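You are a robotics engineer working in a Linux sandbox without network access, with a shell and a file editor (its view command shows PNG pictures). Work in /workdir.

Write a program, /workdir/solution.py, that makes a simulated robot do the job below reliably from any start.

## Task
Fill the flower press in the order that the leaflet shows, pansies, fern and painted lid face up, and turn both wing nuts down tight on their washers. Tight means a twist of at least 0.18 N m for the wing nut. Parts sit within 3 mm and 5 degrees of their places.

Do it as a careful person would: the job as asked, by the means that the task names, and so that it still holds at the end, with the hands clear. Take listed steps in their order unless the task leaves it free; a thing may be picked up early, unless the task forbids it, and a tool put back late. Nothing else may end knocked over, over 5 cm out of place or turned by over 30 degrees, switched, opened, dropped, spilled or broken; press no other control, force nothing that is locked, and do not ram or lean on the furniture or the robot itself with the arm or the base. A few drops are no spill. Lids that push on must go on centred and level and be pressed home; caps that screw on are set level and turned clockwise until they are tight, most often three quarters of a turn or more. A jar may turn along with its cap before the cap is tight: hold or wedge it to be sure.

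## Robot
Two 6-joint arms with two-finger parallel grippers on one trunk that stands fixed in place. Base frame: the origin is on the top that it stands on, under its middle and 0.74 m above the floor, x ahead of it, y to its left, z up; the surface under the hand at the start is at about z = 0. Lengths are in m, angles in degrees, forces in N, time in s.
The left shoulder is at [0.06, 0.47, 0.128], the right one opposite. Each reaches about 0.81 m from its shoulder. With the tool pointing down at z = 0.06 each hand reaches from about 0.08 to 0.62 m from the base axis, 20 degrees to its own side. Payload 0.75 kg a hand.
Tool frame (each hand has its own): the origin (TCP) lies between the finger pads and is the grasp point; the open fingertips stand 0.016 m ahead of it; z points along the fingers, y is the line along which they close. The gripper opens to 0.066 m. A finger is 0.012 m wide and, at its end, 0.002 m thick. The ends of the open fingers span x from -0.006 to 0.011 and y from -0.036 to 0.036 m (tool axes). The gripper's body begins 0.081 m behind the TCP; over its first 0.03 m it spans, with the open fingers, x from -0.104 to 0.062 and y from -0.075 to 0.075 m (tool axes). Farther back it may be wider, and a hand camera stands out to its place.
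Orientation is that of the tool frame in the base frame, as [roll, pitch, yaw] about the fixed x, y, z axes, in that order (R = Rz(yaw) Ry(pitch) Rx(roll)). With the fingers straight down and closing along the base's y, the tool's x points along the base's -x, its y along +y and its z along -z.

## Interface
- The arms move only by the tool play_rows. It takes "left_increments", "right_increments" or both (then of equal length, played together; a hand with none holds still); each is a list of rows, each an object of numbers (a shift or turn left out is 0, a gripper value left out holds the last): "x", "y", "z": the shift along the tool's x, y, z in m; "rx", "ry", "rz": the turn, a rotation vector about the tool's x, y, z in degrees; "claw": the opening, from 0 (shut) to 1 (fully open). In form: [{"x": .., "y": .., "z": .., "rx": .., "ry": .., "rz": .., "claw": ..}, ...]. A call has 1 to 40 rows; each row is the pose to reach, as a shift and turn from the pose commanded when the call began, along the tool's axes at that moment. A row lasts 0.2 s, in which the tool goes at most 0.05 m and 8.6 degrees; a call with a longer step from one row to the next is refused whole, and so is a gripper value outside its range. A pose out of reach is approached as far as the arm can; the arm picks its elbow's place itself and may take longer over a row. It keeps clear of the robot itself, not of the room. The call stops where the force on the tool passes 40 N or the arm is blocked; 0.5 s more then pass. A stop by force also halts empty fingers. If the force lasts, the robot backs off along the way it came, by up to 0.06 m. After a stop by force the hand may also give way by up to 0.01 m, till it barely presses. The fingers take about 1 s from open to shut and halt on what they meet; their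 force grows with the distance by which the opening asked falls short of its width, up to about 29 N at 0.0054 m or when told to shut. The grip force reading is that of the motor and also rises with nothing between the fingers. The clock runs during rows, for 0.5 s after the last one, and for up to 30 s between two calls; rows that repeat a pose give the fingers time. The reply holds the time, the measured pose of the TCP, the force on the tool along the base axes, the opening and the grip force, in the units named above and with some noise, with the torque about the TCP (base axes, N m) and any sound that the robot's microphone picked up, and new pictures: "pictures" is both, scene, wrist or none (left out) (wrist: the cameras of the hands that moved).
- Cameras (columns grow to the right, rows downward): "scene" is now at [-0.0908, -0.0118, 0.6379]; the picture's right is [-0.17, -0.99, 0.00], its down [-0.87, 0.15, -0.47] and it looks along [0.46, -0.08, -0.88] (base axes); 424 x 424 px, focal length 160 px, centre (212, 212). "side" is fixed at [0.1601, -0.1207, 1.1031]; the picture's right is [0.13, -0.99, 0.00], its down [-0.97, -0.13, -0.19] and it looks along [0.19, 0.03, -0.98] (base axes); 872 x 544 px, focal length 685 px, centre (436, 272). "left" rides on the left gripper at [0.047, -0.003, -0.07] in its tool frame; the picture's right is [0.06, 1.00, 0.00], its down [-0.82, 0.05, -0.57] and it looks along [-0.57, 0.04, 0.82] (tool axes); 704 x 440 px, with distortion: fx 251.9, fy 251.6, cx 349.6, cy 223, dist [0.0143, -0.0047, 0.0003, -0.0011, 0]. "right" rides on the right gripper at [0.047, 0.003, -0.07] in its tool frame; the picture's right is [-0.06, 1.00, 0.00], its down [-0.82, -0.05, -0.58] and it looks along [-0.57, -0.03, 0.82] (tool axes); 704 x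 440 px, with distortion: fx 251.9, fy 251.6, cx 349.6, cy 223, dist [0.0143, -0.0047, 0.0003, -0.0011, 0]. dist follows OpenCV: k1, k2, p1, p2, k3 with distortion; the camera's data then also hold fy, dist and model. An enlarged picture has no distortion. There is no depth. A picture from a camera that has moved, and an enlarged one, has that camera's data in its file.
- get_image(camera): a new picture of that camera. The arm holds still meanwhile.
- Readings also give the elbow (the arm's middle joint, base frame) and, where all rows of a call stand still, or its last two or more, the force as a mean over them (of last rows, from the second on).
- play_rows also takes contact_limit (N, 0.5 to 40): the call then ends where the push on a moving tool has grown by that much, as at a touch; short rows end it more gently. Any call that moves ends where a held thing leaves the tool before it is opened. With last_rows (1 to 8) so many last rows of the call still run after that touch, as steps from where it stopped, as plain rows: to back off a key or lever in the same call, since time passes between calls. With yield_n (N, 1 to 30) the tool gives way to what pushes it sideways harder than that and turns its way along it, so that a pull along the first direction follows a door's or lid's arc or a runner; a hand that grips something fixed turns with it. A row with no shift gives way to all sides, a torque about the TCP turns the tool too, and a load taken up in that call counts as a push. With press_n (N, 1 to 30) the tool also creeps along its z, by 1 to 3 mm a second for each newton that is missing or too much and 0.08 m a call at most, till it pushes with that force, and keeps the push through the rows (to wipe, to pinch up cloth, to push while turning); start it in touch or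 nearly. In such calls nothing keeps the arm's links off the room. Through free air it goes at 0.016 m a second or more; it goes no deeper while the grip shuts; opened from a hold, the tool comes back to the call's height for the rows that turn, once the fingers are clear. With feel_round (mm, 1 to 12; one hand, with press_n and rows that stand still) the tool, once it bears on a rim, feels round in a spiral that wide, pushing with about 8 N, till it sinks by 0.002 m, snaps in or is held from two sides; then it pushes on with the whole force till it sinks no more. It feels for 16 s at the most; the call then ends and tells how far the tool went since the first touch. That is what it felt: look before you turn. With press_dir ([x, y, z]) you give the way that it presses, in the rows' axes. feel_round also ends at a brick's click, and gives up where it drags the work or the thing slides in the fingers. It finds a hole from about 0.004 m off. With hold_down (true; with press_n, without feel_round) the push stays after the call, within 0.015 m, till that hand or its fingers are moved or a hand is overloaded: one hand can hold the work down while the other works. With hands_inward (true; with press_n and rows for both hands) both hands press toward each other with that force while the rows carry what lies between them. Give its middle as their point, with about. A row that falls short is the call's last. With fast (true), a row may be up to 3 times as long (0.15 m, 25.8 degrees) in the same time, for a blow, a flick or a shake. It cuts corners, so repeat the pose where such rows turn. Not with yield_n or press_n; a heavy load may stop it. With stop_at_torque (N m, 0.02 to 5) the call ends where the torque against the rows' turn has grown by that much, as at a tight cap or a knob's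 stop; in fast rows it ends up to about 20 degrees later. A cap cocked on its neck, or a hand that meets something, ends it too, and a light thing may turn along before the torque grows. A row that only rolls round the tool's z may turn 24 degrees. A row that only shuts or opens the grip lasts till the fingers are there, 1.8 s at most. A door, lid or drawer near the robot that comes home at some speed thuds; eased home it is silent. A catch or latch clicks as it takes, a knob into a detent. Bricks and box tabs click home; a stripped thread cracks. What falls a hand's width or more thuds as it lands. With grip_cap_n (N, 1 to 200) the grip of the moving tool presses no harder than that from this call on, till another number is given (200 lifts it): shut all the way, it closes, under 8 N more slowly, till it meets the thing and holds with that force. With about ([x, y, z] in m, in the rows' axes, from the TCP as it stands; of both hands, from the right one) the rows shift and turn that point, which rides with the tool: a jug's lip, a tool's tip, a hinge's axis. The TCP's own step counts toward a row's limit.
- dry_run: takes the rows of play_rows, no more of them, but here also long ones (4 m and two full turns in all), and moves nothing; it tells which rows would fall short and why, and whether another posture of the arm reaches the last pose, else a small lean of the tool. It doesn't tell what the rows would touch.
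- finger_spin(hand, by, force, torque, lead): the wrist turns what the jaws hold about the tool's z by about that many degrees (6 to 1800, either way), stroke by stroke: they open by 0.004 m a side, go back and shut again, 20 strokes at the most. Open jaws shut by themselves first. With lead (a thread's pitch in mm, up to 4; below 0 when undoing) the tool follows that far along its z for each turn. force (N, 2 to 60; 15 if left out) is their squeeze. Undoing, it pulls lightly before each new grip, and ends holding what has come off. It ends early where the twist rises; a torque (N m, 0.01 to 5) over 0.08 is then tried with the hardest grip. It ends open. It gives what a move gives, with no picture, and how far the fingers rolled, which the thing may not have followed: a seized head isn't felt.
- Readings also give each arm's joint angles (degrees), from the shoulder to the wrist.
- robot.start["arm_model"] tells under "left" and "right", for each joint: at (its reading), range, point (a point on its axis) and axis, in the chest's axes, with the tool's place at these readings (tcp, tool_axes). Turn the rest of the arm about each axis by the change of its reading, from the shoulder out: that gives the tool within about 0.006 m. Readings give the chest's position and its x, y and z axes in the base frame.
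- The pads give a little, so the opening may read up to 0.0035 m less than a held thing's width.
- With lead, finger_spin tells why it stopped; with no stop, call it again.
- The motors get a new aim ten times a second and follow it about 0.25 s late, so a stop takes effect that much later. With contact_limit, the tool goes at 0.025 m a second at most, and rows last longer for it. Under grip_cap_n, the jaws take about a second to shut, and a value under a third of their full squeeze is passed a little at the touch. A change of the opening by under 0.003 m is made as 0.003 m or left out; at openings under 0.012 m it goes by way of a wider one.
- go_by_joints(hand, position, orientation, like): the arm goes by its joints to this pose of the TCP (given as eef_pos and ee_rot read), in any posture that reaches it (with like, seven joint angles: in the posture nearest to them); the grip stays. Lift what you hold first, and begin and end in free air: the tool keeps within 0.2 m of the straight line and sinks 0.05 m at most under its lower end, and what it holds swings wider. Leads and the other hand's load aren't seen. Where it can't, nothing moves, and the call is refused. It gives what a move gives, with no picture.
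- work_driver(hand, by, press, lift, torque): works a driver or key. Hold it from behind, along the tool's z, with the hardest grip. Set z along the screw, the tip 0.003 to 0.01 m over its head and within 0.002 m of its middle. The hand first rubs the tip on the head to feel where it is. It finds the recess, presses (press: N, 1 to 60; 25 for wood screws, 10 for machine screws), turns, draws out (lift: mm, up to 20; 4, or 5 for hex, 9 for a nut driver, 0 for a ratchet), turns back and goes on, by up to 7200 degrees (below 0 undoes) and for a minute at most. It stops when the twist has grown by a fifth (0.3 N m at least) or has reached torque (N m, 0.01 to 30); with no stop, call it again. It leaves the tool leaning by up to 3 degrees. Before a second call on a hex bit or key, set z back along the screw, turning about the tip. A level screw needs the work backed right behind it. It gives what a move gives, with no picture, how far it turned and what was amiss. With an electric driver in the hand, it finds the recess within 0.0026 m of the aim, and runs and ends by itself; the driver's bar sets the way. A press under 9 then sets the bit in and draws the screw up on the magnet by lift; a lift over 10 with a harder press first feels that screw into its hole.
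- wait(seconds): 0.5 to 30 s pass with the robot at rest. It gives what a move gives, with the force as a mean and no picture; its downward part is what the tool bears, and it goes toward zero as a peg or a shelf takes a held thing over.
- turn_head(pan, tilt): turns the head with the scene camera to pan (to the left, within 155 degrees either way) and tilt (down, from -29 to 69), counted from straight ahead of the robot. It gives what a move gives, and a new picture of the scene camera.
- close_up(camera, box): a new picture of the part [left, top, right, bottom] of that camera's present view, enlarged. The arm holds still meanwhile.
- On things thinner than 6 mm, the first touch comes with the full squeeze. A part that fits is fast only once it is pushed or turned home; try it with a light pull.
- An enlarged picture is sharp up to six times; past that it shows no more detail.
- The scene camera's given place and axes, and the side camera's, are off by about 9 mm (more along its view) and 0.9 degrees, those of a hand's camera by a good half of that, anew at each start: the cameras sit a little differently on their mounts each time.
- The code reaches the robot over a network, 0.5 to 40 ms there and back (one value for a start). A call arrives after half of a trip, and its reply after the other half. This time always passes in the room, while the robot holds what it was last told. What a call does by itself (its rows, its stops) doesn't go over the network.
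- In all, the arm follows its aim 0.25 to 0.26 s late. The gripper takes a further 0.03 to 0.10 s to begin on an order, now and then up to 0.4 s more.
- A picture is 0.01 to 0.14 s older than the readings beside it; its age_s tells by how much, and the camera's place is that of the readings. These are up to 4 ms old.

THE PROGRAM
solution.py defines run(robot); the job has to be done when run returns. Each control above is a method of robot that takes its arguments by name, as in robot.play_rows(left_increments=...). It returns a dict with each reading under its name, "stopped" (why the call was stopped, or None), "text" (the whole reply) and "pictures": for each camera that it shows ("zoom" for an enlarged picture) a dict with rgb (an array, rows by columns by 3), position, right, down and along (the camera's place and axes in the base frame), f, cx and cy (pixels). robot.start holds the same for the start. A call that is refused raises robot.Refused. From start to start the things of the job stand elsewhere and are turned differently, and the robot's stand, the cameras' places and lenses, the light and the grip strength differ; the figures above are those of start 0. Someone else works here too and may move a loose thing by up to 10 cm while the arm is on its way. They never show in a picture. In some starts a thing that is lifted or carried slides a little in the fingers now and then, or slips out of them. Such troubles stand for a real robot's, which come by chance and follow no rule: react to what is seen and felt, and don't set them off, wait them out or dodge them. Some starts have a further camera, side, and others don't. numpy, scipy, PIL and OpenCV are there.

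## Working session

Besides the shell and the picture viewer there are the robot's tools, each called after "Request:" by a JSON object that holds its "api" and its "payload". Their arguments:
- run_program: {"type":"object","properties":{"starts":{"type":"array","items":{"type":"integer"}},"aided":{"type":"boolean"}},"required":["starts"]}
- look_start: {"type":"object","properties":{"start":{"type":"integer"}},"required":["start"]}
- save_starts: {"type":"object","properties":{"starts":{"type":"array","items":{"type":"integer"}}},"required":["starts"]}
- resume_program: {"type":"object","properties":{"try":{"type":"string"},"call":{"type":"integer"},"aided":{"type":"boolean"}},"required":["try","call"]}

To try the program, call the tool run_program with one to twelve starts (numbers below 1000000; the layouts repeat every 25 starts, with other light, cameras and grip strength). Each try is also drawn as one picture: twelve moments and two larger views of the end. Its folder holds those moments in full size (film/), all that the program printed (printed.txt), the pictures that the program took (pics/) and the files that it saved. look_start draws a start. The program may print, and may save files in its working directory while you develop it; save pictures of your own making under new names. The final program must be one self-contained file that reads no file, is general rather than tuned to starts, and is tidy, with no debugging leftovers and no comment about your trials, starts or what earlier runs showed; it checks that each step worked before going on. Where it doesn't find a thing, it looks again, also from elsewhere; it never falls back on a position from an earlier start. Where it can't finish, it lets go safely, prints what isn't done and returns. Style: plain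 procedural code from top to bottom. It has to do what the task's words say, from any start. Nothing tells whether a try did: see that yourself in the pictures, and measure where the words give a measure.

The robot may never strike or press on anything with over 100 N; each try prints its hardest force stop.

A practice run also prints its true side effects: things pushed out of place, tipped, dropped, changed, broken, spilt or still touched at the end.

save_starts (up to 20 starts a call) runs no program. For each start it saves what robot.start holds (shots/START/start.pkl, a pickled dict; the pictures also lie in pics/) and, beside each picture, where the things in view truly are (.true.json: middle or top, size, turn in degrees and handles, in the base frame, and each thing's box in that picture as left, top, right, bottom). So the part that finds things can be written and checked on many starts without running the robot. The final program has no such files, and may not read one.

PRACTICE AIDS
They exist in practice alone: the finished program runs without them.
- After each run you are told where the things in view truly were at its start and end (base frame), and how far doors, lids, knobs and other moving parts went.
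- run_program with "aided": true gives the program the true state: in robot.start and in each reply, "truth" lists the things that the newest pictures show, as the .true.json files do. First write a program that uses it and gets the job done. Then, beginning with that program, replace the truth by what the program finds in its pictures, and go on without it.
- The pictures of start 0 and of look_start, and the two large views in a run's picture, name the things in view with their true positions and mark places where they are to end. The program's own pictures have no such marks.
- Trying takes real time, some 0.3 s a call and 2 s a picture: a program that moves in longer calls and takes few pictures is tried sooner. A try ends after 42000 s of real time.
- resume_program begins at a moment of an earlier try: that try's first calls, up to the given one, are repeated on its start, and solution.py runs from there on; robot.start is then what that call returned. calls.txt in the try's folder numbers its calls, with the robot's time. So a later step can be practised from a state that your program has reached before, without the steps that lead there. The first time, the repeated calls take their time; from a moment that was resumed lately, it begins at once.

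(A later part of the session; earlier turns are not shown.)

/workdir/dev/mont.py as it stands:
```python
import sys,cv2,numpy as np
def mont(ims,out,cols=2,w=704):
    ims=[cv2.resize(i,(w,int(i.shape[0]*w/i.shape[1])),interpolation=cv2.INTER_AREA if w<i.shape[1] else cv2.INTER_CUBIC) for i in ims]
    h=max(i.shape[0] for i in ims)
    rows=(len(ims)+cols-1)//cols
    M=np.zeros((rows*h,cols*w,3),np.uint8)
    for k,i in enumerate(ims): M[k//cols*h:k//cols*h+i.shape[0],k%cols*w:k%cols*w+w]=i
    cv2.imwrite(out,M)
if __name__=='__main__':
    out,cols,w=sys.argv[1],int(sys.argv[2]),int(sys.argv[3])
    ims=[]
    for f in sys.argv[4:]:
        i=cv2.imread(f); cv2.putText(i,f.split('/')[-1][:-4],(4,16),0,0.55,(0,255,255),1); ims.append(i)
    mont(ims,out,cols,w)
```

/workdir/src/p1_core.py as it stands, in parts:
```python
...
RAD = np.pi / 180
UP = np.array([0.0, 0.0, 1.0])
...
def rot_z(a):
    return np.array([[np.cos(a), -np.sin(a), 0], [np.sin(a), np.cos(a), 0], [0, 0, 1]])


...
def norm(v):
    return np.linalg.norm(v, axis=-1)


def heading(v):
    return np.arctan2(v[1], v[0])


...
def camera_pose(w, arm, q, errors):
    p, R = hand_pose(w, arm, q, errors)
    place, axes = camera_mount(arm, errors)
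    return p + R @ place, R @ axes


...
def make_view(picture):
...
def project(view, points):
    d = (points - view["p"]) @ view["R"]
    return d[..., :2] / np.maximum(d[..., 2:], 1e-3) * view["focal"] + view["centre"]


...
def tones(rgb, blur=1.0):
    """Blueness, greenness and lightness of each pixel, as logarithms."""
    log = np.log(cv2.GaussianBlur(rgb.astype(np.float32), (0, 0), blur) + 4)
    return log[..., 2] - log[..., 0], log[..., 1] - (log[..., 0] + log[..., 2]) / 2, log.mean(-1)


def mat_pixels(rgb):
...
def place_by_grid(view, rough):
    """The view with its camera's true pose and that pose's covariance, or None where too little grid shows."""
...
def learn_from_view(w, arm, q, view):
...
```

Request:
{"api": "run_program", "payload": {"starts": [2,3,4,5,6,7], "aided": true}}

```text
start 2: the program ran to its end; ended at 189 s after 111 calls; force stops 0; side effects: none; picture: runs/006_start2/film.png
truly, at the start (base frame, m): flower press base middle [0.449, -0.039, 0.05], turned -166.0 degrees; corrugated card middle [0.377, 0.061, 0.023], turned 180.0 degrees; pansy blotter middle [0.376, -0.335, 0.023], turned 180.0 degrees; felt pad middle [0.376, -0.251, 0.023], turned 180.0 degrees; corrugated card middle [0.377, 0.229, 0.023], turned 180.0 degrees; fern blotter middle [0.377, 0.145, 0.023], turned 180.0 degrees; felt pad middle [0.377, 0.313, 0.023], turned 180.0 degrees; corrugated card middle [0.376, -0.503, 0.023], turned 180.0 degrees; painted press lid middle [0.376, -0.419, 0.027], turned 180.0 degrees; thick washer middle [0.287, 0.0, 0.023], turned 90.0 degrees; thick washer middle [0.287, -0.19, 0.023], turned 90.0 degrees; wing nut middle [0.265, -0.087, 0.02], turned -151.0 degrees; wing nut middle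 [0.224, -0.244, 0.02], turned 71.0 degrees; flower press project board middle [0.357, -0.095, 0.011], turned -90.0 degrees; flower press leaflet middle [0.69, -0.091, 0.133], turned -95.0 degrees; red cloth weight middle [0.663, 0.238, 0.05], turned 90.0 degrees
truly, at the end (base frame, m): flower press base middle [0.449, -0.039, 0.05], turned -166.0 degrees; corrugated card middle [0.377, 0.061, 0.023], turned 180.0 degrees; pansy blotter middle [0.376, -0.335, 0.023], turned 180.0 degrees; felt pad middle [0.376, -0.251, 0.023], turned 180.0 degrees; corrugated card middle [0.377, 0.229, 0.023], turned 180.0 degrees; fern blotter middle [0.377, 0.145, 0.023], turned 180.0 degrees; felt pad middle [0.377, 0.313, 0.023], turned 180.0 degrees; corrugated card middle [0.376, -0.503, 0.023], turned 180.0 degrees; painted press lid middle [0.376, -0.419, 0.027], turned 180.0 degrees; thick washer middle [0.287, 0.0, 0.023], turned 90.0 degrees; thick washer middle [0.287, -0.19, 0.023], turned 90.0 degrees; wing nut middle [0.265, -0.087, 0.02], turned -151.0 degrees; wing nut middle [0.224, -0.244, 0.02], turned 71.0 degrees; dress form middle [0.65, 0.62, 0.424], turned to -0.0 degrees (shut 0.0, open 360.0)
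truly, parts that move: dress form turns from 0 (shut) to 360 (open) degrees: -0 at the start, -0 to -0 on the way, -0 at the end
  [4] board [ 337.7 -105.7    0. ] -0.7691650390625
  [17] left q [-0.7  0.   0.4  0.2  0.2 -0.4 -0.1  0.1] foot [-9.2 -7.2  0.9] cam [-2.9 -5.6 -6. ] [-0.1 -0.3 -0.4]
  [57] ok7 [-0.1  0.3 -1.2] [ 0.2 -0.2 -0. ] | NO8 [-0.4  0.   0.2] [-0.1  0.2 -0.1] | ok2 [-0.   0.3  0.5] [-0.  -0.3 -0. ] | NO8 [-0.4 -0.1 -0.6] [-0.1  0.2 -0.1] | ok5 [0.3 0.  0.2] [ 0.1 -0.3  0.2]
  [57] lag [[0.05, -0.48, -0.5, -0.33, -0.14, -0.13], [0.18, 0.75, 0.04, -0.01, 0.33, 0.23]]
  [70] right q [ 0.3  0.1 -0.1 -3.2 -2.5 -1.9  0.3 -0.4] foot [-32.   -5.2   0.4] cam [-0.6 -2.6 -8. ] [ 0.6 -0.6  0.2]
  [109] NO8 [0.  1.  1.3] [-0.5  0.2  1.4] | ok4 [-0.1  0.1 -0.8] [0.  0.2 0.2] | NO8 [ 0.1 -0.6 -1.9] [-0.  -0.1  0.2] | ok3 [ 0.  -0.3 -1.3] [-0.5 -0.  -0.3] | ok6 [-0.1  0.1  0.6] [ 0.2 -0.1  0. ]
  [109] lag [[-0.22, -1.23, -0.56, 0.23, 0.14, -0.45], [0.06, 0.73, 0.26, 0.36, 0.39, -0.02]]

start 3: the program ran to its end; ended at 169 s after 96 calls; force stops 0; side effects: none; picture: runs/006_start3/film.png
truly, at the start (base frame, m): flower press base middle [0.456, -0.03, 0.05], turned 15.0 degrees; corrugated card middle [0.397, 0.065, 0.023], turned -180.0 degrees; pansy blotter middle [0.398, -0.331, 0.023], turned -180.0 degrees; felt pad middle [0.398, -0.247, 0.023], turned -180.0 degrees; corrugated card middle [0.397, 0.233, 0.023], turned -180.0 degrees; fern blotter middle [0.397, 0.149, 0.023], turned -180.0 degrees; felt pad middle [0.397, 0.317, 0.023], turned -180.0 degrees; corrugated card middle [0.398, -0.499, 0.023], turned -180.0 degrees; painted press lid middle [0.398, -0.415, 0.027], turned -180.0 degrees; thick washer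 middle [0.307, 0.004, 0.023], turned 90.0 degrees; thick washer middle [0.308, -0.186, 0.023], turned 90.0 degrees; wing nut middle [0.253, 0.196, 0.02], turned 13.0 degrees; wing nut middle [0.215, 0.007, 0.02], turned -131.0 degrees; flower press project board middle [0.377, -0.091, 0.011], turned -90.0 degrees; red cloth weight middle [0.663, 0.238, 0.05], turned 90.0 degrees; flower press leaflet middle [0.727, -0.108, 0.133], turned -90.0 degrees
truly, at the end (base frame, m): flower press base middle [0.456, -0.03, 0.05], turned 15.0 degrees; corrugated card middle [0.397, 0.065, 0.023], turned -180.0 degrees; pansy blotter middle [0.398, -0.331, 0.023], turned -180.0 degrees; felt pad middle [0.398, -0.247, 0.023], turned -180.0 degrees; corrugated card middle [0.397, 0.233, 0.023], turned -180.0 degrees; fern blotter middle [0.397, 0.149, 0.023], turned -180.0 degrees; felt pad middle [0.397, 0.317, 0.023], turned -180.0 degrees; corrugated card middle [0.398, -0.499, 0.023], turned -180.0 degrees; painted press lid middle [0.398, -0.415, 0.027], turned -180.0 degrees; thick washer middle [0.307, 0.004, 0.023], turned 90.0 degrees; thick washer middle [0.308, -0.186, 0.023], turned 90.0 degrees; wing nut middle [0.253, 0.196, 0.02], turned 13.0 degrees; wing nut middle [0.215, 0.007, 0.02], turned -131.0 degrees; dress form middle [0.65, 0.62, 0.424], turned to -0.0 degrees (shut 0.0, open 360.0)
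truly, parts that move: dress form turns from 0 (shut) to 360 (open) degrees: -0 at the start, -0 to -0 on the way, -0 at the end
  [4] board [380.5 -94.4   0. ] 0.26691702008247375
  [17] left q [-0.3  0.1 -0.   1.9  1.8 -0.3  0.1  0.2] foot [ 7.1 -7.1  0.2] cam [ 1.3  1.2 -2.3] [ 0.2 -0.2  0.2]
  [51] ok3 [0.1 0.2 0.9] [ 0.2  0.  -0.1] | ok6 [ 0.1 -0.2 -0.5] [ 0.1 -0.2  0. ] | ok5 [0.  0.3 0.2] [-0.   0.1 -0.1] | ok2 [-0.   0.1  0.6] [-0.2  0.  -0.1] | ok8 [ 0.1 -0.3 -0.5] [0.  0.  0.1]
  [51] lag [[-0.16, -1.2, -0.7, -0.36, 0.01, 0.01], [0.16, 0.76, 0.2, -0.11, 0.05, 0.24]]
  [64] right q [ 0.4  0.1  0.1 -1.2 -0.8  1.6  0.   0.2] foot [ 1.9 -3.3  1. ] cam [-3.   4.   4.3] [-0.3  0.6  0.4]
  [94] ok2 [-0.3  0.1 -0.3] [-0.7 -0.  -0.3] | ok4 [ 0.2  0.1 -0.1] [ 0.2 -0.2 -0.2] | ok3 [-0.1  0.3 -0.3] [ 0.  -0.1  0.1] | NO8 [-0.2  0.4  2.1] [0.1 0.1 0.5] | ok3 [ 0.  -0.3 -1. ] [ 0.  -0.1 -0.2]
  [94] lag [[-0.13, -1.15, -0.44, 0.31, -0.19, -0.44], [0.02, 0.71, 0.31, 0.44, 0.15, 0.18]]

start 4: the program ran to its end; ended at 183 s after 107 calls; force stops 0; side effects: none; picture: runs/006_start4/film.png
truly, at the start (base frame, m): flower press base middle [0.435, -0.114, 0.05], turned -56.0 degrees; corrugated card middle [0.373, 0.04, 0.023], turned -179.0 degrees; pansy blotter middle [0.378, -0.356, 0.023], turned -179.0 degrees; felt pad middle [0.377, -0.272, 0.023], turned -179.0 degrees; corrugated card middle [0.371, 0.208, 0.023], turned -179.0 degrees; fern blotter middle [0.372, 0.124, 0.023], turned -179.0 degrees; felt pad middle [0.37, 0.292, 0.023], turned -179.0 degrees; corrugated card middle [0.381, -0.524, 0.023], turned -179.0 degrees; painted press lid middle [0.38, -0.44, 0.027], turned -179.0 degrees; thick washer middle [0.284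, -0.022, 0.023], turned 91.0 degrees; thick washer middle [0.287, -0.212, 0.023], turned 91.0 degrees; wing nut middle [0.195, -0.116, 0.02], turned 2.0 degrees; wing nut middle [0.206, 0.017, 0.02], turned 20.0 degrees; flower press project board middle [0.355, -0.116, 0.011], turned -89.0 degrees; flower press leaflet middle [0.675, -0.099, 0.133], turned -92.0 degrees; red cloth weight middle [0.663, 0.238, 0.05], turned 90.0 degrees
truly, at the end (base frame, m): flower press base middle [0.435, -0.114, 0.05], turned -56.0 degrees; corrugated card middle [0.373, 0.04, 0.023], turned -179.0 degrees; pansy blotter middle [0.378, -0.356, 0.023], turned -179.0 degrees; felt pad middle [0.377, -0.272, 0.023], turned -179.0 degrees; corrugated card middle [0.371, 0.208, 0.023], turned -179.0 degrees; fern blotter middle [0.372, 0.124, 0.023], turned -179.0 degrees; felt pad middle [0.37, 0.292, 0.023], turned -179.0 degrees; corrugated card middle [0.381, -0.524, 0.023], turned -179.0 degrees; painted press lid middle [0.38, -0.44, 0.027], turned -179.0 degrees; thick washer middle [0.284, -0.022, 0.023], turned 91.0 degrees; thick washer middle [0.287, -0.212, 0.023], turned 91.0 degrees; wing nut middle [0.227, -0.158, 0.02], turned 3.0 degrees; wing nut middle [0.208, 0.018, 0.02], turned 20.0 degrees; dress form middle [0.65, 0.62, 0.424], turned to -0.0 degrees (shut 0.0, open 360.0)
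truly, parts that move: dress form turns from 0 (shut) to 360 (open) degrees: -0 at the start, -0 to -0 on the way, -0 at the end
  [4] board [ 354.9 -114.1    0. ] 2.0982503890991206
  [17] left q [ 1.6 -0.  -0.1 -0.8  0.8 -1.2  0.1  0.1] foot [-11.   -3.4  -0.3] cam [-4.7  1.7  6.8] [-0.1 -0.1  0. ]
  [54] ok8 [ 0.3 -0.   1.2] [-0.1 -0.  -0. ] | NO8 [ 0.   0.7 -1.8] [ 0.4 -0.2 -0.1] | ok6 [0.  0.4 1. ] [ 0.1 -0.1  0.3] | ok2 [-0.2  0.4  1.1] [ 0.1  0.3 -0. ] | ok3 [-0.3 -0.2  0.8] [-0.  -0.   0.1]
  [54] lag [[0.01, -0.99, -0.39, -0.54, -0.06, 0.24], [0.32, 0.73, 0.13, -0.38, 0.35, 0.74]]
  [67] right q [ 0.9 -0.4  0.6  1.9 -0.6 -3.9  0.   0. ] foot [ 9.7 -6.7  0.6] cam [ 4.4 -1.3 -0.3] [ 0.2 -0.1  0.3]
  [105] ok4 [-0.   0.  -0.8] [1.  0.3 1.4] | NO8 [ 0.4 -1.6 -0.1] [-0.  -0.1  0.3] | ok5 [-0.3  0.1 -1.1] [ 0.2  0.  -0. ] | NO8 [ 0.2 -0.5  1.4] [-0.1 -0.2  0. ] | ok3 [-0.1  0.2  1.3] [-0.1 -0.   0.1]
  [105] lag [[-0.11, -1.12, -0.38, 0.27, -0.14, -0.54], [0.02, 0.64, 0.28, 0.54, 0.29, 0.01]]

start 5: the program ran to its end; ended at 175 s after 101 calls; force stops 0; side effects: none; picture: runs/006_start5/film.png
truly, at the start (base frame, m): flower press base middle [0.469, -0.065, 0.05], turned -28.0 degrees; corrugated card middle [0.389, 0.061, 0.023], turned 179.0 degrees; pansy blotter middle [0.383, -0.335, 0.023], turned 179.0 degrees; felt pad middle [0.384, -0.251, 0.023], turned 179.0 degrees; corrugated card middle [0.391, 0.229, 0.023], turned 179.0 degrees; fern blotter middle [0.39, 0.145, 0.023], turned 179.0 degrees; felt pad middle [0.392, 0.313, 0.023], turned 179.0 degrees; corrugated card middle [0.38, -0.503, 0.023], turned 179.0 degrees; painted press lid middle [0.382, -0.419, 0.027], turned 179.0 degrees; thick washer middle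 [0.298, 0.001, 0.023], turned 89.0 degrees; thick washer middle [0.295, -0.189, 0.023], turned 89.0 degrees; wing nut middle [0.216, -0.03, 0.02], turned 40.0 degrees; wing nut middle [0.199, -0.18, 0.02], turned -83.0 degrees; flower press project board middle [0.366, -0.095, 0.011], turned -91.0 degrees; red cloth weight middle [0.663, 0.238, 0.05], turned 90.0 degrees; flower press leaflet middle [0.696, -0.084, 0.133], turned -87.0 degrees
truly, at the end (base frame, m): flower press base middle [0.469, -0.065, 0.05], turned -28.0 degrees; corrugated card middle [0.389, 0.061, 0.023], turned 179.0 degrees; pansy blotter middle [0.383, -0.335, 0.023], turned 179.0 degrees; felt pad middle [0.384, -0.251, 0.023], turned 179.0 degrees; corrugated card middle [0.391, 0.229, 0.023], turned 179.0 degrees; fern blotter middle [0.39, 0.145, 0.023], turned 179.0 degrees; felt pad middle [0.392, 0.313, 0.023], turned 179.0 degrees; corrugated card middle [0.38, -0.503, 0.023], turned 179.0 degrees; painted press lid middle [0.382, -0.419, 0.027], turned 179.0 degrees; thick washer middle [0.298, 0.001, 0.023], turned 89.0 degrees; thick washer middle [0.295, -0.189, 0.023], turned 89.0 degrees; wing nut middle [0.216, -0.03, 0.02], turned 40.0 degrees; wing nut middle [0.199, -0.18, 0.02], turned -83.0 degrees; dress form middle [0.65, 0.62, 0.424], turned to -0.0 degrees (shut 0.0, open 360.0)
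truly, parts that move: dress form turns from 0 (shut) to 360 (open) degrees: -0 at the start, -0 to -0 on the way, -0 at the end
  [4] board [344.7 -96.    0. ] -1.9421157836914065
  [17] left q [-1.1 -0.1  0.2  0.1 -2.1  3.3 -0.   0.2] foot [-17.2   4.7   0.4] cam [-1.1  4.5 -7.3] [-0.1 -0.3  0.3]
  [49] ok3 [ 0.2 -0.   0.1] [-0.1  0.3 -0.4] | ok2 [ 0.  -0.3 -0.6] [ 0.1 -0.1 -0.1] | ok5 [-0.2  0.1 -0.6] [ 0.4 -0.1  0.2] | ok4 [-0.2  0.2 -1.4] [-0.2  0.   0. ] | NO8 [-0.3  0.7 -0.2] [-0.   0.2 -0.1]
  [49] lag [[-0.11, -0.89, -0.62, -0.54, 0.04, -0.0], [0.23, 0.75, 0.21, 0.01, 0.38, 0.35]]
  [62] right q [-1.3 -0.  -0.2  1.4 -0.1 -0.8 -0.2  0.1] foot [-28.9   3.    0.2] cam [-7.8  4.9 16.6] [-0.2 -0.1 -0.3]
  [99] NO8 [ 0.2 -0.3 -0.6] [ 1.4  0.2 -0.2] | NO8 [-0.1 -0.3 -0.8] [-0.1 -0.1  0.2] | ok5 [ 0.2  0.3 -0.6] [-0.1 -0.1 -0.1] | ok3 [-0.  -0.4  0.7] [-0.2 -0.1 -0.3] | ok3 [ 0.1 -0.1  0.1] [-0.2 -0.1 -0.2]
  [99] lag [[-0.13, -0.98, -0.33, 0.33, 0.11, -0.49], [0.04, 0.82, 0.08, 0.44, 0.45, 0.21]]

start 6: the program ran to its end; ended at 185 s after 108 calls; force stops 0; side effects: none; picture: runs/006_start6/film.png
truly, at the start (base frame, m): flower press base middle [0.467, -0.101, 0.05], turned 118.0 degrees; corrugated card middle [0.374, 0.042, 0.023], turned -179.0 degrees; pansy blotter middle [0.377, -0.354, 0.023], turned -179.0 degrees; felt pad middle [0.377, -0.27, 0.023], turned -179.0 degrees; corrugated card middle [0.372, 0.21, 0.023], turned -179.0 degrees; fern blotter middle [0.373, 0.126, 0.023], turned -179.0 degrees; felt pad middle [0.371, 0.294, 0.023], turned -179.0 degrees; corrugated card middle [0.379, -0.522, 0.023], turned -179.0 degrees; painted press lid middle [0.378, -0.438, 0.027], turned -179.0 degrees; thick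 washer middle [0.284, -0.02, 0.023], turned 91.0 degrees; thick washer middle [0.286, -0.21, 0.023], turned 91.0 degrees; wing nut middle [0.215, -0.039, 0.02], turned 12.0 degrees; wing nut middle [0.189, -0.221, 0.02], turned 170.0 degrees; flower press project board middle [0.355, -0.115, 0.011], turned -89.0 degrees; red cloth weight middle [0.663, 0.238, 0.05], turned 90.0 degrees; flower press leaflet middle [0.713, -0.096, 0.133], turned -82.0 degrees
truly, at the end (base frame, m): flower press base middle [0.467, -0.101, 0.05], turned 118.0 degrees; corrugated card middle [0.374, 0.042, 0.023], turned -179.0 degrees; pansy blotter middle [0.377, -0.354, 0.023], turned -179.0 degrees; felt pad middle [0.377, -0.27, 0.023], turned -179.0 degrees; corrugated card middle [0.372, 0.21, 0.023], turned -179.0 degrees; fern blotter middle [0.373, 0.126, 0.023], turned -179.0 degrees; felt pad middle [0.371, 0.294, 0.023], turned -179.0 degrees; corrugated card middle [0.379, -0.522, 0.023], turned -179.0 degrees; painted press lid middle [0.378, -0.438, 0.027], turned -179.0 degrees; thick washer middle [0.284, -0.02, 0.023], turned 91.0 degrees; thick washer middle [0.286, -0.21, 0.023], turned 91.0 degrees; wing nut middle [0.217, -0.039, 0.02], turned 12.0 degrees; wing nut middle [0.225, -0.257, 0.019], turned 177.0 degrees; dress form middle [0.65, 0.62, 0.424], turned to -0.0 degrees (shut 0.0, open 360.0)
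truly, parts that move: dress form turns from 0 (shut) to 360 (open) degrees: -0 at the start, -0 to -0 on the way, -0 at the end
  [4] board [ 345.6 -115.2    0. ] -0.09497833251953125
  [17] left q [ 0.2 -0.2 -0.1 -2.9  1.8  4.6  0.1 -0.2] foot [ 4.7  6.3 -0.2] cam [-1.6 -0.8  1.4] [-0.4 -0.3 -0.2]
  [48] ok2 [ 0.2 -0.1  0.4] [-0.4 -0.1 -0.1] | ok1 [ 0.1  0.1 -1. ] [ 0.1 -0.2  0.4] | ok7 [ 0.1 -0.2 -0. ] [-0.  -0.  -0.2] | NO8 [ 0.6 -0.1 -1.6] [-0.3  0.3 -0.1] | ok3 [-0.1 -0.2  0. ] [-0.2  0.   0. ]
  [48] lag [[0.03, -0.74, -0.43, -0.28, -0.09, -0.03], [0.22, 1.02, 0.08, -0.18, 0.38, 0.39]]
  [61] right q [-1.4 -0.  -0.1  2.3 -0.  -2.9  0.1  0.1] foot [-13.6   0.5  -0.1] cam [-2.8 -1.2  0.5] [-0.1  0.1  0. ]
  [106] ok7 [ 0.2 -0.1 -1.5] [ 0.3 -0.6 -0.3] | ok4 [ 0.1 -0.4 -0.1] [0.3 0.  0.3] | ok8 [ 0.1 -0.2  0.3] [-0.1  0.2 -0.3] | NO8 [-0.  -0.9  2.1] [0.1 0.1 0.5] | NO8 [ 0.7  1.3 -0.5] [-0. -0.  0.]
  [106] lag [[-0.22, -1.05, -0.52, 0.2, 0.02, -0.11], [0.02, 0.64, 0.03, 0.29, 0.37, -0.12]]

start 7: the program ran to its end; ended at 183 s after 107 calls; force stops 0; side effects: none; picture: runs/006_start7/film.png
truly, at the start (base frame, m): flower press base middle [0.439, -0.106, 0.05], turned 139.0 degrees; corrugated card middle [0.397, 0.015, 0.023], turned 180.0 degrees; pansy blotter middle [0.396, -0.381, 0.023], turned 180.0 degrees; felt pad middle [0.396, -0.297, 0.023], turned 180.0 degrees; corrugated card middle [0.397, 0.183, 0.023], turned 180.0 degrees; fern blotter middle [0.397, 0.099, 0.023], turned 180.0 degrees; felt pad middle [0.398, 0.267, 0.023], turned 180.0 degrees; corrugated card middle [0.395, -0.549, 0.023], turned 180.0 degrees; painted press lid middle [0.396, -0.465, 0.027], turned 180.0 degrees; thick washer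 middle [0.307, -0.046, 0.023], turned 90.0 degrees; thick washer middle [0.306, -0.236, 0.023], turned 90.0 degrees; wing nut middle [0.218, -0.146, 0.02], turned -76.0 degrees; wing nut middle [0.244, 0.002, 0.02], turned 86.0 degrees; flower press project board middle [0.377, -0.141, 0.011], turned -90.0 degrees; red cloth weight middle [0.663, 0.238, 0.05], turned 90.0 degrees; flower press leaflet middle [0.692, -0.096, 0.133], turned -92.0 degrees
truly, at the end (base frame, m): flower press base middle [0.439, -0.106, 0.05], turned 139.0 degrees; corrugated card middle [0.397, 0.015, 0.023], turned 180.0 degrees; pansy blotter middle [0.396, -0.381, 0.023], turned 180.0 degrees; felt pad middle [0.396, -0.297, 0.023], turned 180.0 degrees; corrugated card middle [0.397, 0.183, 0.023], turned 180.0 degrees; fern blotter middle [0.397, 0.099, 0.023], turned 180.0 degrees; felt pad middle [0.398, 0.267, 0.023], turned 180.0 degrees; corrugated card middle [0.395, -0.549, 0.023], turned 180.0 degrees; painted press lid middle [0.396, -0.465, 0.027], turned 180.0 degrees; thick washer middle [0.307, -0.046, 0.023], turned 90.0 degrees; thick washer middle [0.306, -0.236, 0.023], turned 90.0 degrees; wing nut middle [0.218, -0.146, 0.02], turned -76.0 degrees; wing nut middle [0.244, 0.002, 0.02], turned 86.0 degrees; dress form middle [0.65, 0.62, 0.424], turned to -0.0 degrees (shut 0.0, open 360.0)
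truly, parts that move: dress form turns from 0 (shut) to 360 (open) degrees: -0 at the start, -0 to -0 on the way, -0 at the end
  [4] board [ 371.9 -125.9    0. ] -0.7982101440429688
  [17] left q [-1.2  0.2 -0.   1.8 -0.4  0.3  0.1  0.1] foot [ 1.1 17.   0.4] cam [1.2 0.  4.8] [-0.3 -0.1  0.1]
  [56] ok8 [-0.1  0.2 -0.9] [-0.   0.3 -0.1] | ok2 [-0.  -0.1 -1.4] [ 0.2 -0.1 -0.3] | NO8 [ 0.5 -0.2  0.4] [-0.1 -0.1  0. ] | ok8 [-0.1  0.2 -0.7] [ 0.2 -0.1 -0.1] | ok3 [0.2 0.2 0.6] [ 0.1 -0.4  0.5]
  [56] lag [[-0.08, -0.82, -0.54, -0.17, -0.0, -0.14], [0.37, 1.03, 0.16, -0.05, 0.39, 0.18]]
  [69] right q [ 0.3 -0.1  0.5 -2.8 -0.7  1.4  0.1 -0.1] foot [-8.5 20.7  0.9] cam [-8.9 -0.5  3.5] [-0.   0.1  0.3]
  [105] NO8 [ 0.4  0.3 -0.1] [-0.  -0.2 -0. ] | ok2 [ 0.1 -0.2 -1.2] [ 0.3 -0.   0. ] | NO8 [-0.4 -1.1 -0.5] [-0.   0.2  0.1] | ok3 [0.1 0.1 1.1] [ 0.2  0.4 -0. ] | ok5 [0.3 0.1 0.1] [0.  0.1 0.1]
  [105] lag [[-0.07, -1.19, -0.55, 0.06, 0.04, -0.39], [0.03, 0.85, 0.33, 0.48, 0.4, 0.01]]
```

```bash
cd /workdir && cat > dev/off.py <<'E'
"""offline helpers"""
import sys,glob,pickle,zlib,json,os,time,copy
sys.path.insert(0,'/workdir/dev')
exec(''.join(open(f).read() for f in sorted(glob.glob('/workdir/src/p*.py'))))
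from mont import mont
np.set_printoptions(precision=1,suppress=True,linewidth=200)
def load(run):
    L,M=pickle.loads(zlib.decompress(open(f'/workdir/runs/{run}/log.pkl.z','rb').read()))
    files={}
    for f in sorted(glob.glob(f'/workdir/runs/{run}/pics/*.png'),key=lambda f:int(os.path.basename(f).split('_')[0])): files.setdefault(os.path.basename(f)[:-4].split('_')[1],[]).append(f)
    for e in reversed(L):
        for c,p in e[2]['pictures'].items(): p['file']=files[c].pop() if files.get(c) else None
    return L
def raw(e):
    c,p=list(e[2]['pictures'].items())[0]
    return c,make_view(dict(p,rgb=cv2.imread(p['file'])[...,::-1]))
def hview(L,i,refine=True):
    c,v=raw(L[i]); w=copy.deepcopy(L[i][4]); arm=[a for a in w['arms'] if a['name']==c][0]
    v['p'],v['R']=camera_pose(w,arm,arm['q'],arm['errors'])
    placed=refine and (place_by_grid(v,False) or place_by_grid(v,True))
    if placed: learn_from_view(w,arm,arm['q'],placed); v['p'],v['R']=camera_pose(w,arm,arm['q'],arm['errors'])
    if 'study' in globals(): v=study(v,finger_solids(w,arm))
    return w,arm,v
def board_frame(s):
    T={(t['name'],tuple(t['centre'])):t for f in glob.glob(f'/workdir/shots/{s%25}/pics/*.true.json') for t in json.load(open(f))['things'] if 'centre' in t}.values()
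    Ls=np.array(sorted([t['centre'][:2] for t in T if t['name'][:4] in('corr','felt','fern','pans','pain')],key=lambda c:c[1]))
    R=rot_z(-np.arctan(np.polyfit(Ls[:,1],Ls[:,0],1)[0]))
    return np.r_[Ls.mean(0),0]-R[:,0]*0.02,R,list(T)
def rect(v,c,half,res,R=np.eye(3)):
    a,b=np.meshgrid(np.arange(-half,half,res),np.arange(half,-half,-res))
    q=project(v,c+a[...,None]*R[:,0]+b[...,None]*R[:,1]).astype(np.float32)
    return cv2.remap(v['rgb'],q[...,0],q[...,1],cv2.INTER_CUBIC)[...,::-1].copy()
E
cat > dev/t12.py <<'E'
exec(open('dev/off.py').read())
L=pickle.load(open('runs/004_start0/log.pkl','rb')); o,B,T=board_frame(0)
def pv(i):
    v=make_view(L[i][1]['pictures']['right']); v['p']=B.T@(v['p']-o); v['R']=B.T@v['R']; g=place_by_grid(v,True)
    return dict(make_view(L[i+1][1]['pictures']['zoom']),p=g['p'],R=g['R'])
ims=[rect(pv(8),np.array([0.257,-0.189,0.0215])-o,0.025,0.0001,rot_z(83*RAD)),rect(pv(11),np.array([0.308,-0.236,0.024])-o,0.025,0.0001)]
v=pv(18); c=np.array([0.438,-0.142,0.075])-o-0.08*rot_z(125*RAD)[:,0]; a=heading(c-v['p'])
ims.append(rect(v,c,0.025,0.0001,np.column_stack([rot_z(a)[:,1]*-1,UP,UP])))
for im in ims:
    for k in range(0,500,50): im[k,::4]=(255,255,255) if k!=250 else (0,0,255); im[::4,k]=(255,255,255) if k!=250 else (0,0,255)
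mont(ims,'pics/a1.png',3,500)
E
python3 dev/t12.py
```

```text
(no output)
```

View /workdir/pics/a1.png

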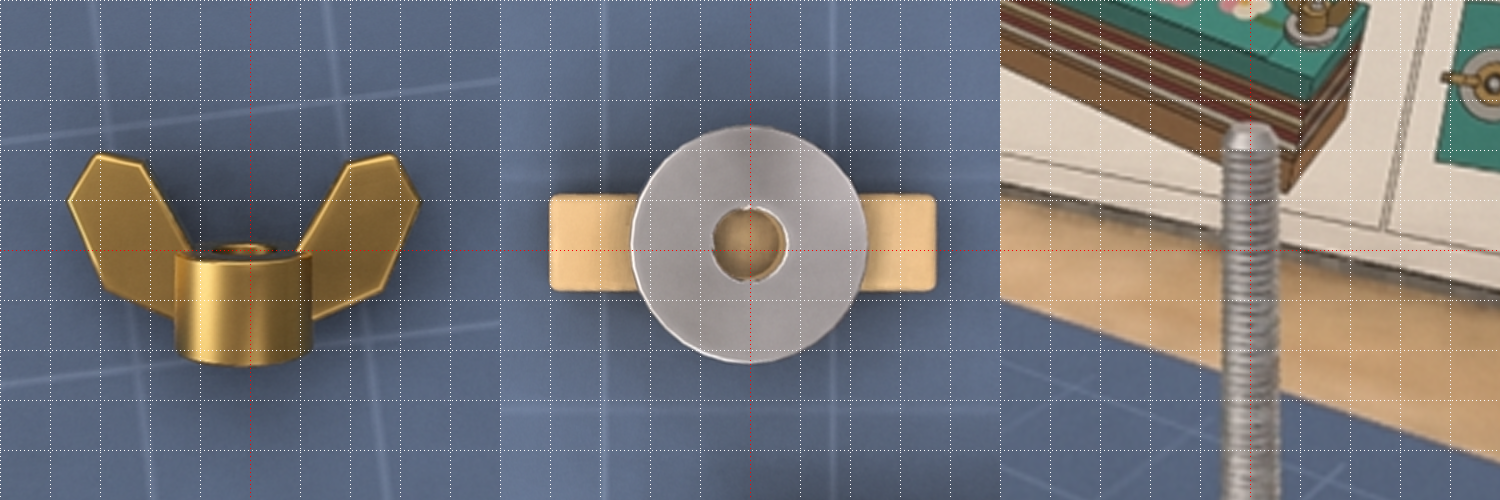

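```bash
cd /workdir && cat > dev/t13.py <<'E'
exec(open('dev/off.py').read())
D={}
def samp(v,s,tag):
    o,B,T=board_frame(s); b,g,l=tones(v['rgb'],0.6); m=mat_pixels(v['rgb'])
    ref=np.array([np.median(t[m]) for t in (b,g,l)])
    pts=[]
    for t in T:
        if 'yaw' not in t: continue
        c=B.T@(t['centre']-o); R=B.T@rot_z(t['yaw']*RAD); n=t['name']
        if n[:4] in('corr','felt','fern','pans','pain'): pts+=[(n[:4],np.r_[(c+R@[x,y,0])[:2],t['foot_top_z'][1]]) for x in(-.066,.066) for y in (-.016,.016)]
        if 'base' in n: pts+=[('base',np.r_[(c+R@[x,0,0])[:2],.025]) for x in(-.02,.02)]+[('stud',np.r_[(c+R@[x,0,0])[:2],.07]) for x in(-.08,.08) if tag=='h']
        if 'washer' in n: pts+=[('wash',c+[0,y,0.001]) for y in(-.008,.008)]+[('riser',c+[-.016,0,-0.002])]
        if 'nut' in n: pts+=[('nut',c+R@[x,0,0]) for x in(-.011,.011)]
    pts+=[('table',np.array([-.22,y,0])) for y in(-.2,0,.2)]
    for n,p in pts:
        u=np.round(project(v,p)).astype(int)
        if 0<u[0]<b.shape[1] and 0<u[1]<b.shape[0] and (l[u[1],u[0]]>ref[2]-0.45) and (tag=='s' or norm(p-v['p'])<0.4): D.setdefault((n,tag),[]).append(np.array([t[u[1],u[0]] for t in (b,g,l)])-ref)
    if tag=='h':
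        for u in ((200,240),(520,250),(180,380),(30,270)): D.setdefault(('finger',tag),[]).append(np.array([t[u[1],u[0]] for t in (b,g,l)])-ref)
ims=[]
for s in range(2,8):
    L=load(f'006_start{s}')
    for i,e in enumerate(L):
        if 'calibrate_hand' in e[3] and e[2]['pictures']:
            c,v=raw(e); j=[k for k in range(i,len(L)) if 'look' in L[k][3] and L[k][4]][0]
            w=L[j][4]; arm=[a for a in w['arms'] if a['name']==c][0]; q=[a for a in e[4]['arms'] if a['name']==c][0]['q']
            v['p'],v['R']=camera_pose(w,arm,q,arm['errors']); samp(v,s,'h')
    ims+=[raw(L[i])[1]['rgb'][...,::-1] for i in ((4,5,6) if s in (2,5) else (6,) if s!=3 else ())]
np.set_printoptions(precision=2)
for k,v in sorted(D.items()): print(k,len(v),np.percentile(v,[3,50,97],axis=0).T.ravel())
mont(ims,'pics/a1.png',3,424)
E
python3 dev/t13.py
```

```text
('base', 'h') 21 [-1.02 -0.94 -0.66  0.03  0.06  0.08 -0.02  0.31  0.41]
('corr', 'h') 166 [-1.03 -0.98 -0.95  0.07  0.08  0.1   0.11  0.18  0.25]
('felt', 'h') 103 [-1.2  -1.12 -1.09 -0.34 -0.32 -0.3  -0.11 -0.03  0.03]
('fern', 'h') 88 [-0.61 -0.53 -0.43  0.03  0.07  0.09  0.54  0.67  0.73]
('finger', 'h') 240 [-0.81 -0.5  -0.4  -0.04  0.02  0.07 -1.53 -1.12  0.37]
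('nut', 'h') 129 [-1.24 -1.1  -0.61  0.12  0.19  0.22 -0.27  0.24  0.68]
('pain', 'h') 71 [0.2  0.24 0.29 0.34 0.36 0.38 0.23 0.27 0.35]
('pans', 'h') 90 [-0.5  -0.45 -0.33  0.02  0.03  0.05  0.7   0.76  0.83]
('riser', 'h') 61 [-0.91 -0.84 -0.7   0.06  0.09  0.1   0.3   0.4   0.48]
('stud', 'h') 23 [-0.45 -0.39 -0.36  0.02  0.02  0.03 -0.04  0.36  0.56]
('table', 'h') 34 [-0.93 -0.82 -0.76  0.05  0.06  0.08  0.16  0.42  0.55]
('wash', 'h') 110 [-0.45 -0.42 -0.37  0.01  0.02  0.04  0.19  0.52  0.7 ]
```

View /workdir/pics/a1.png

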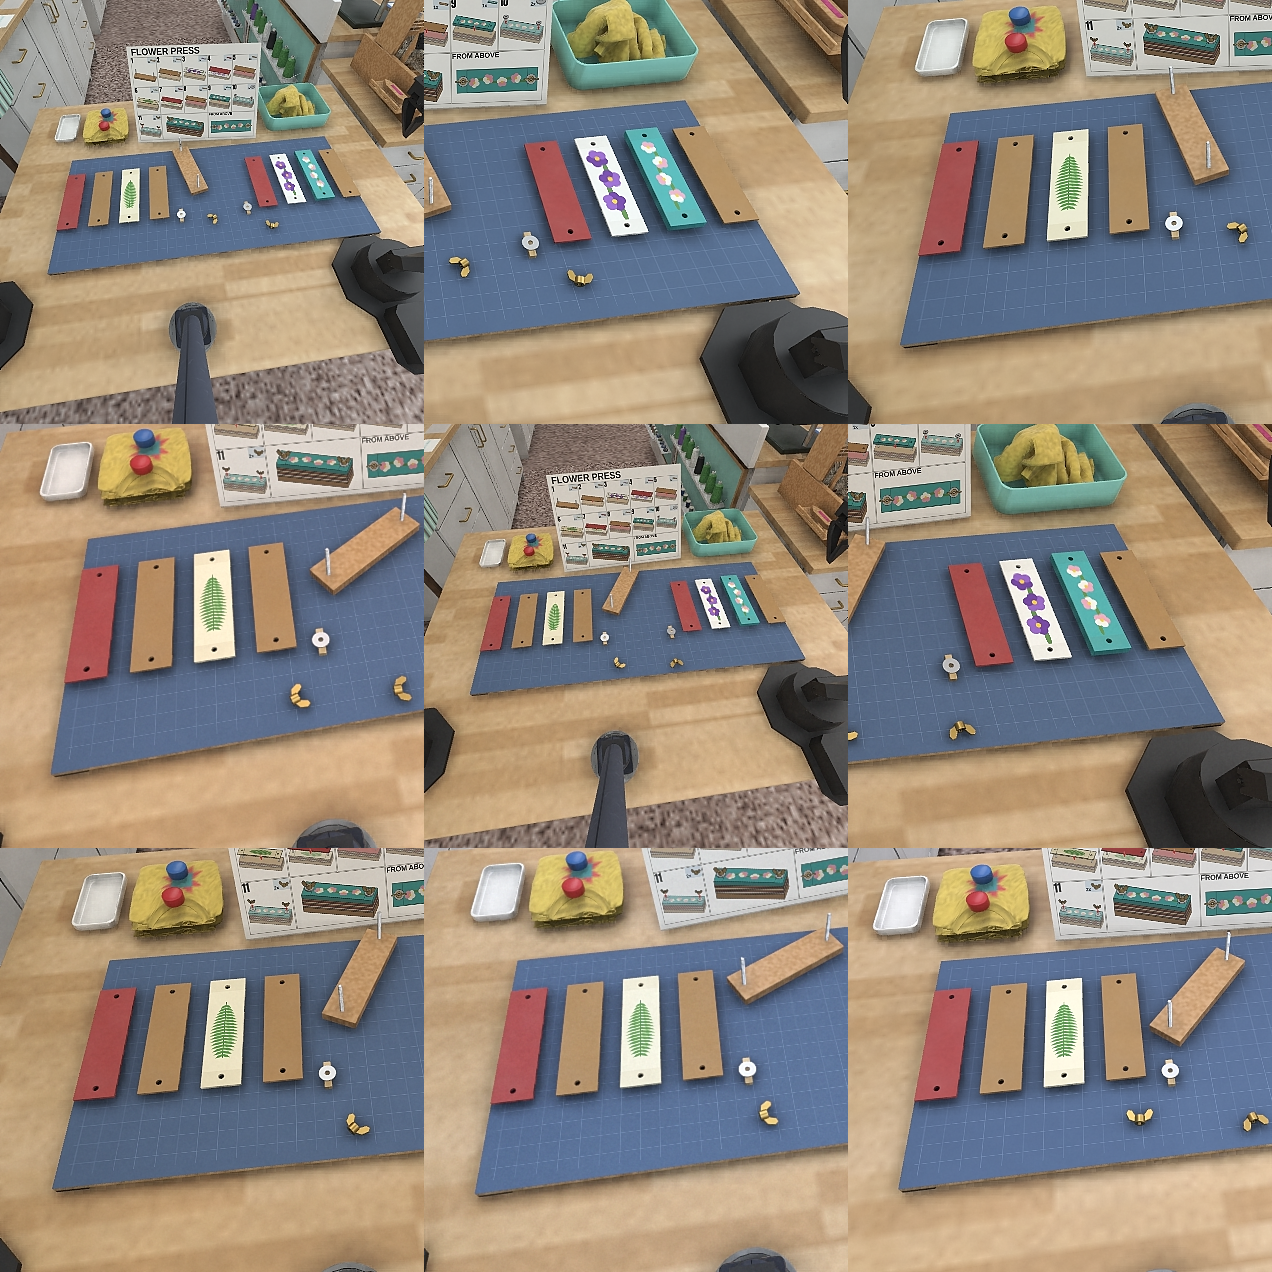

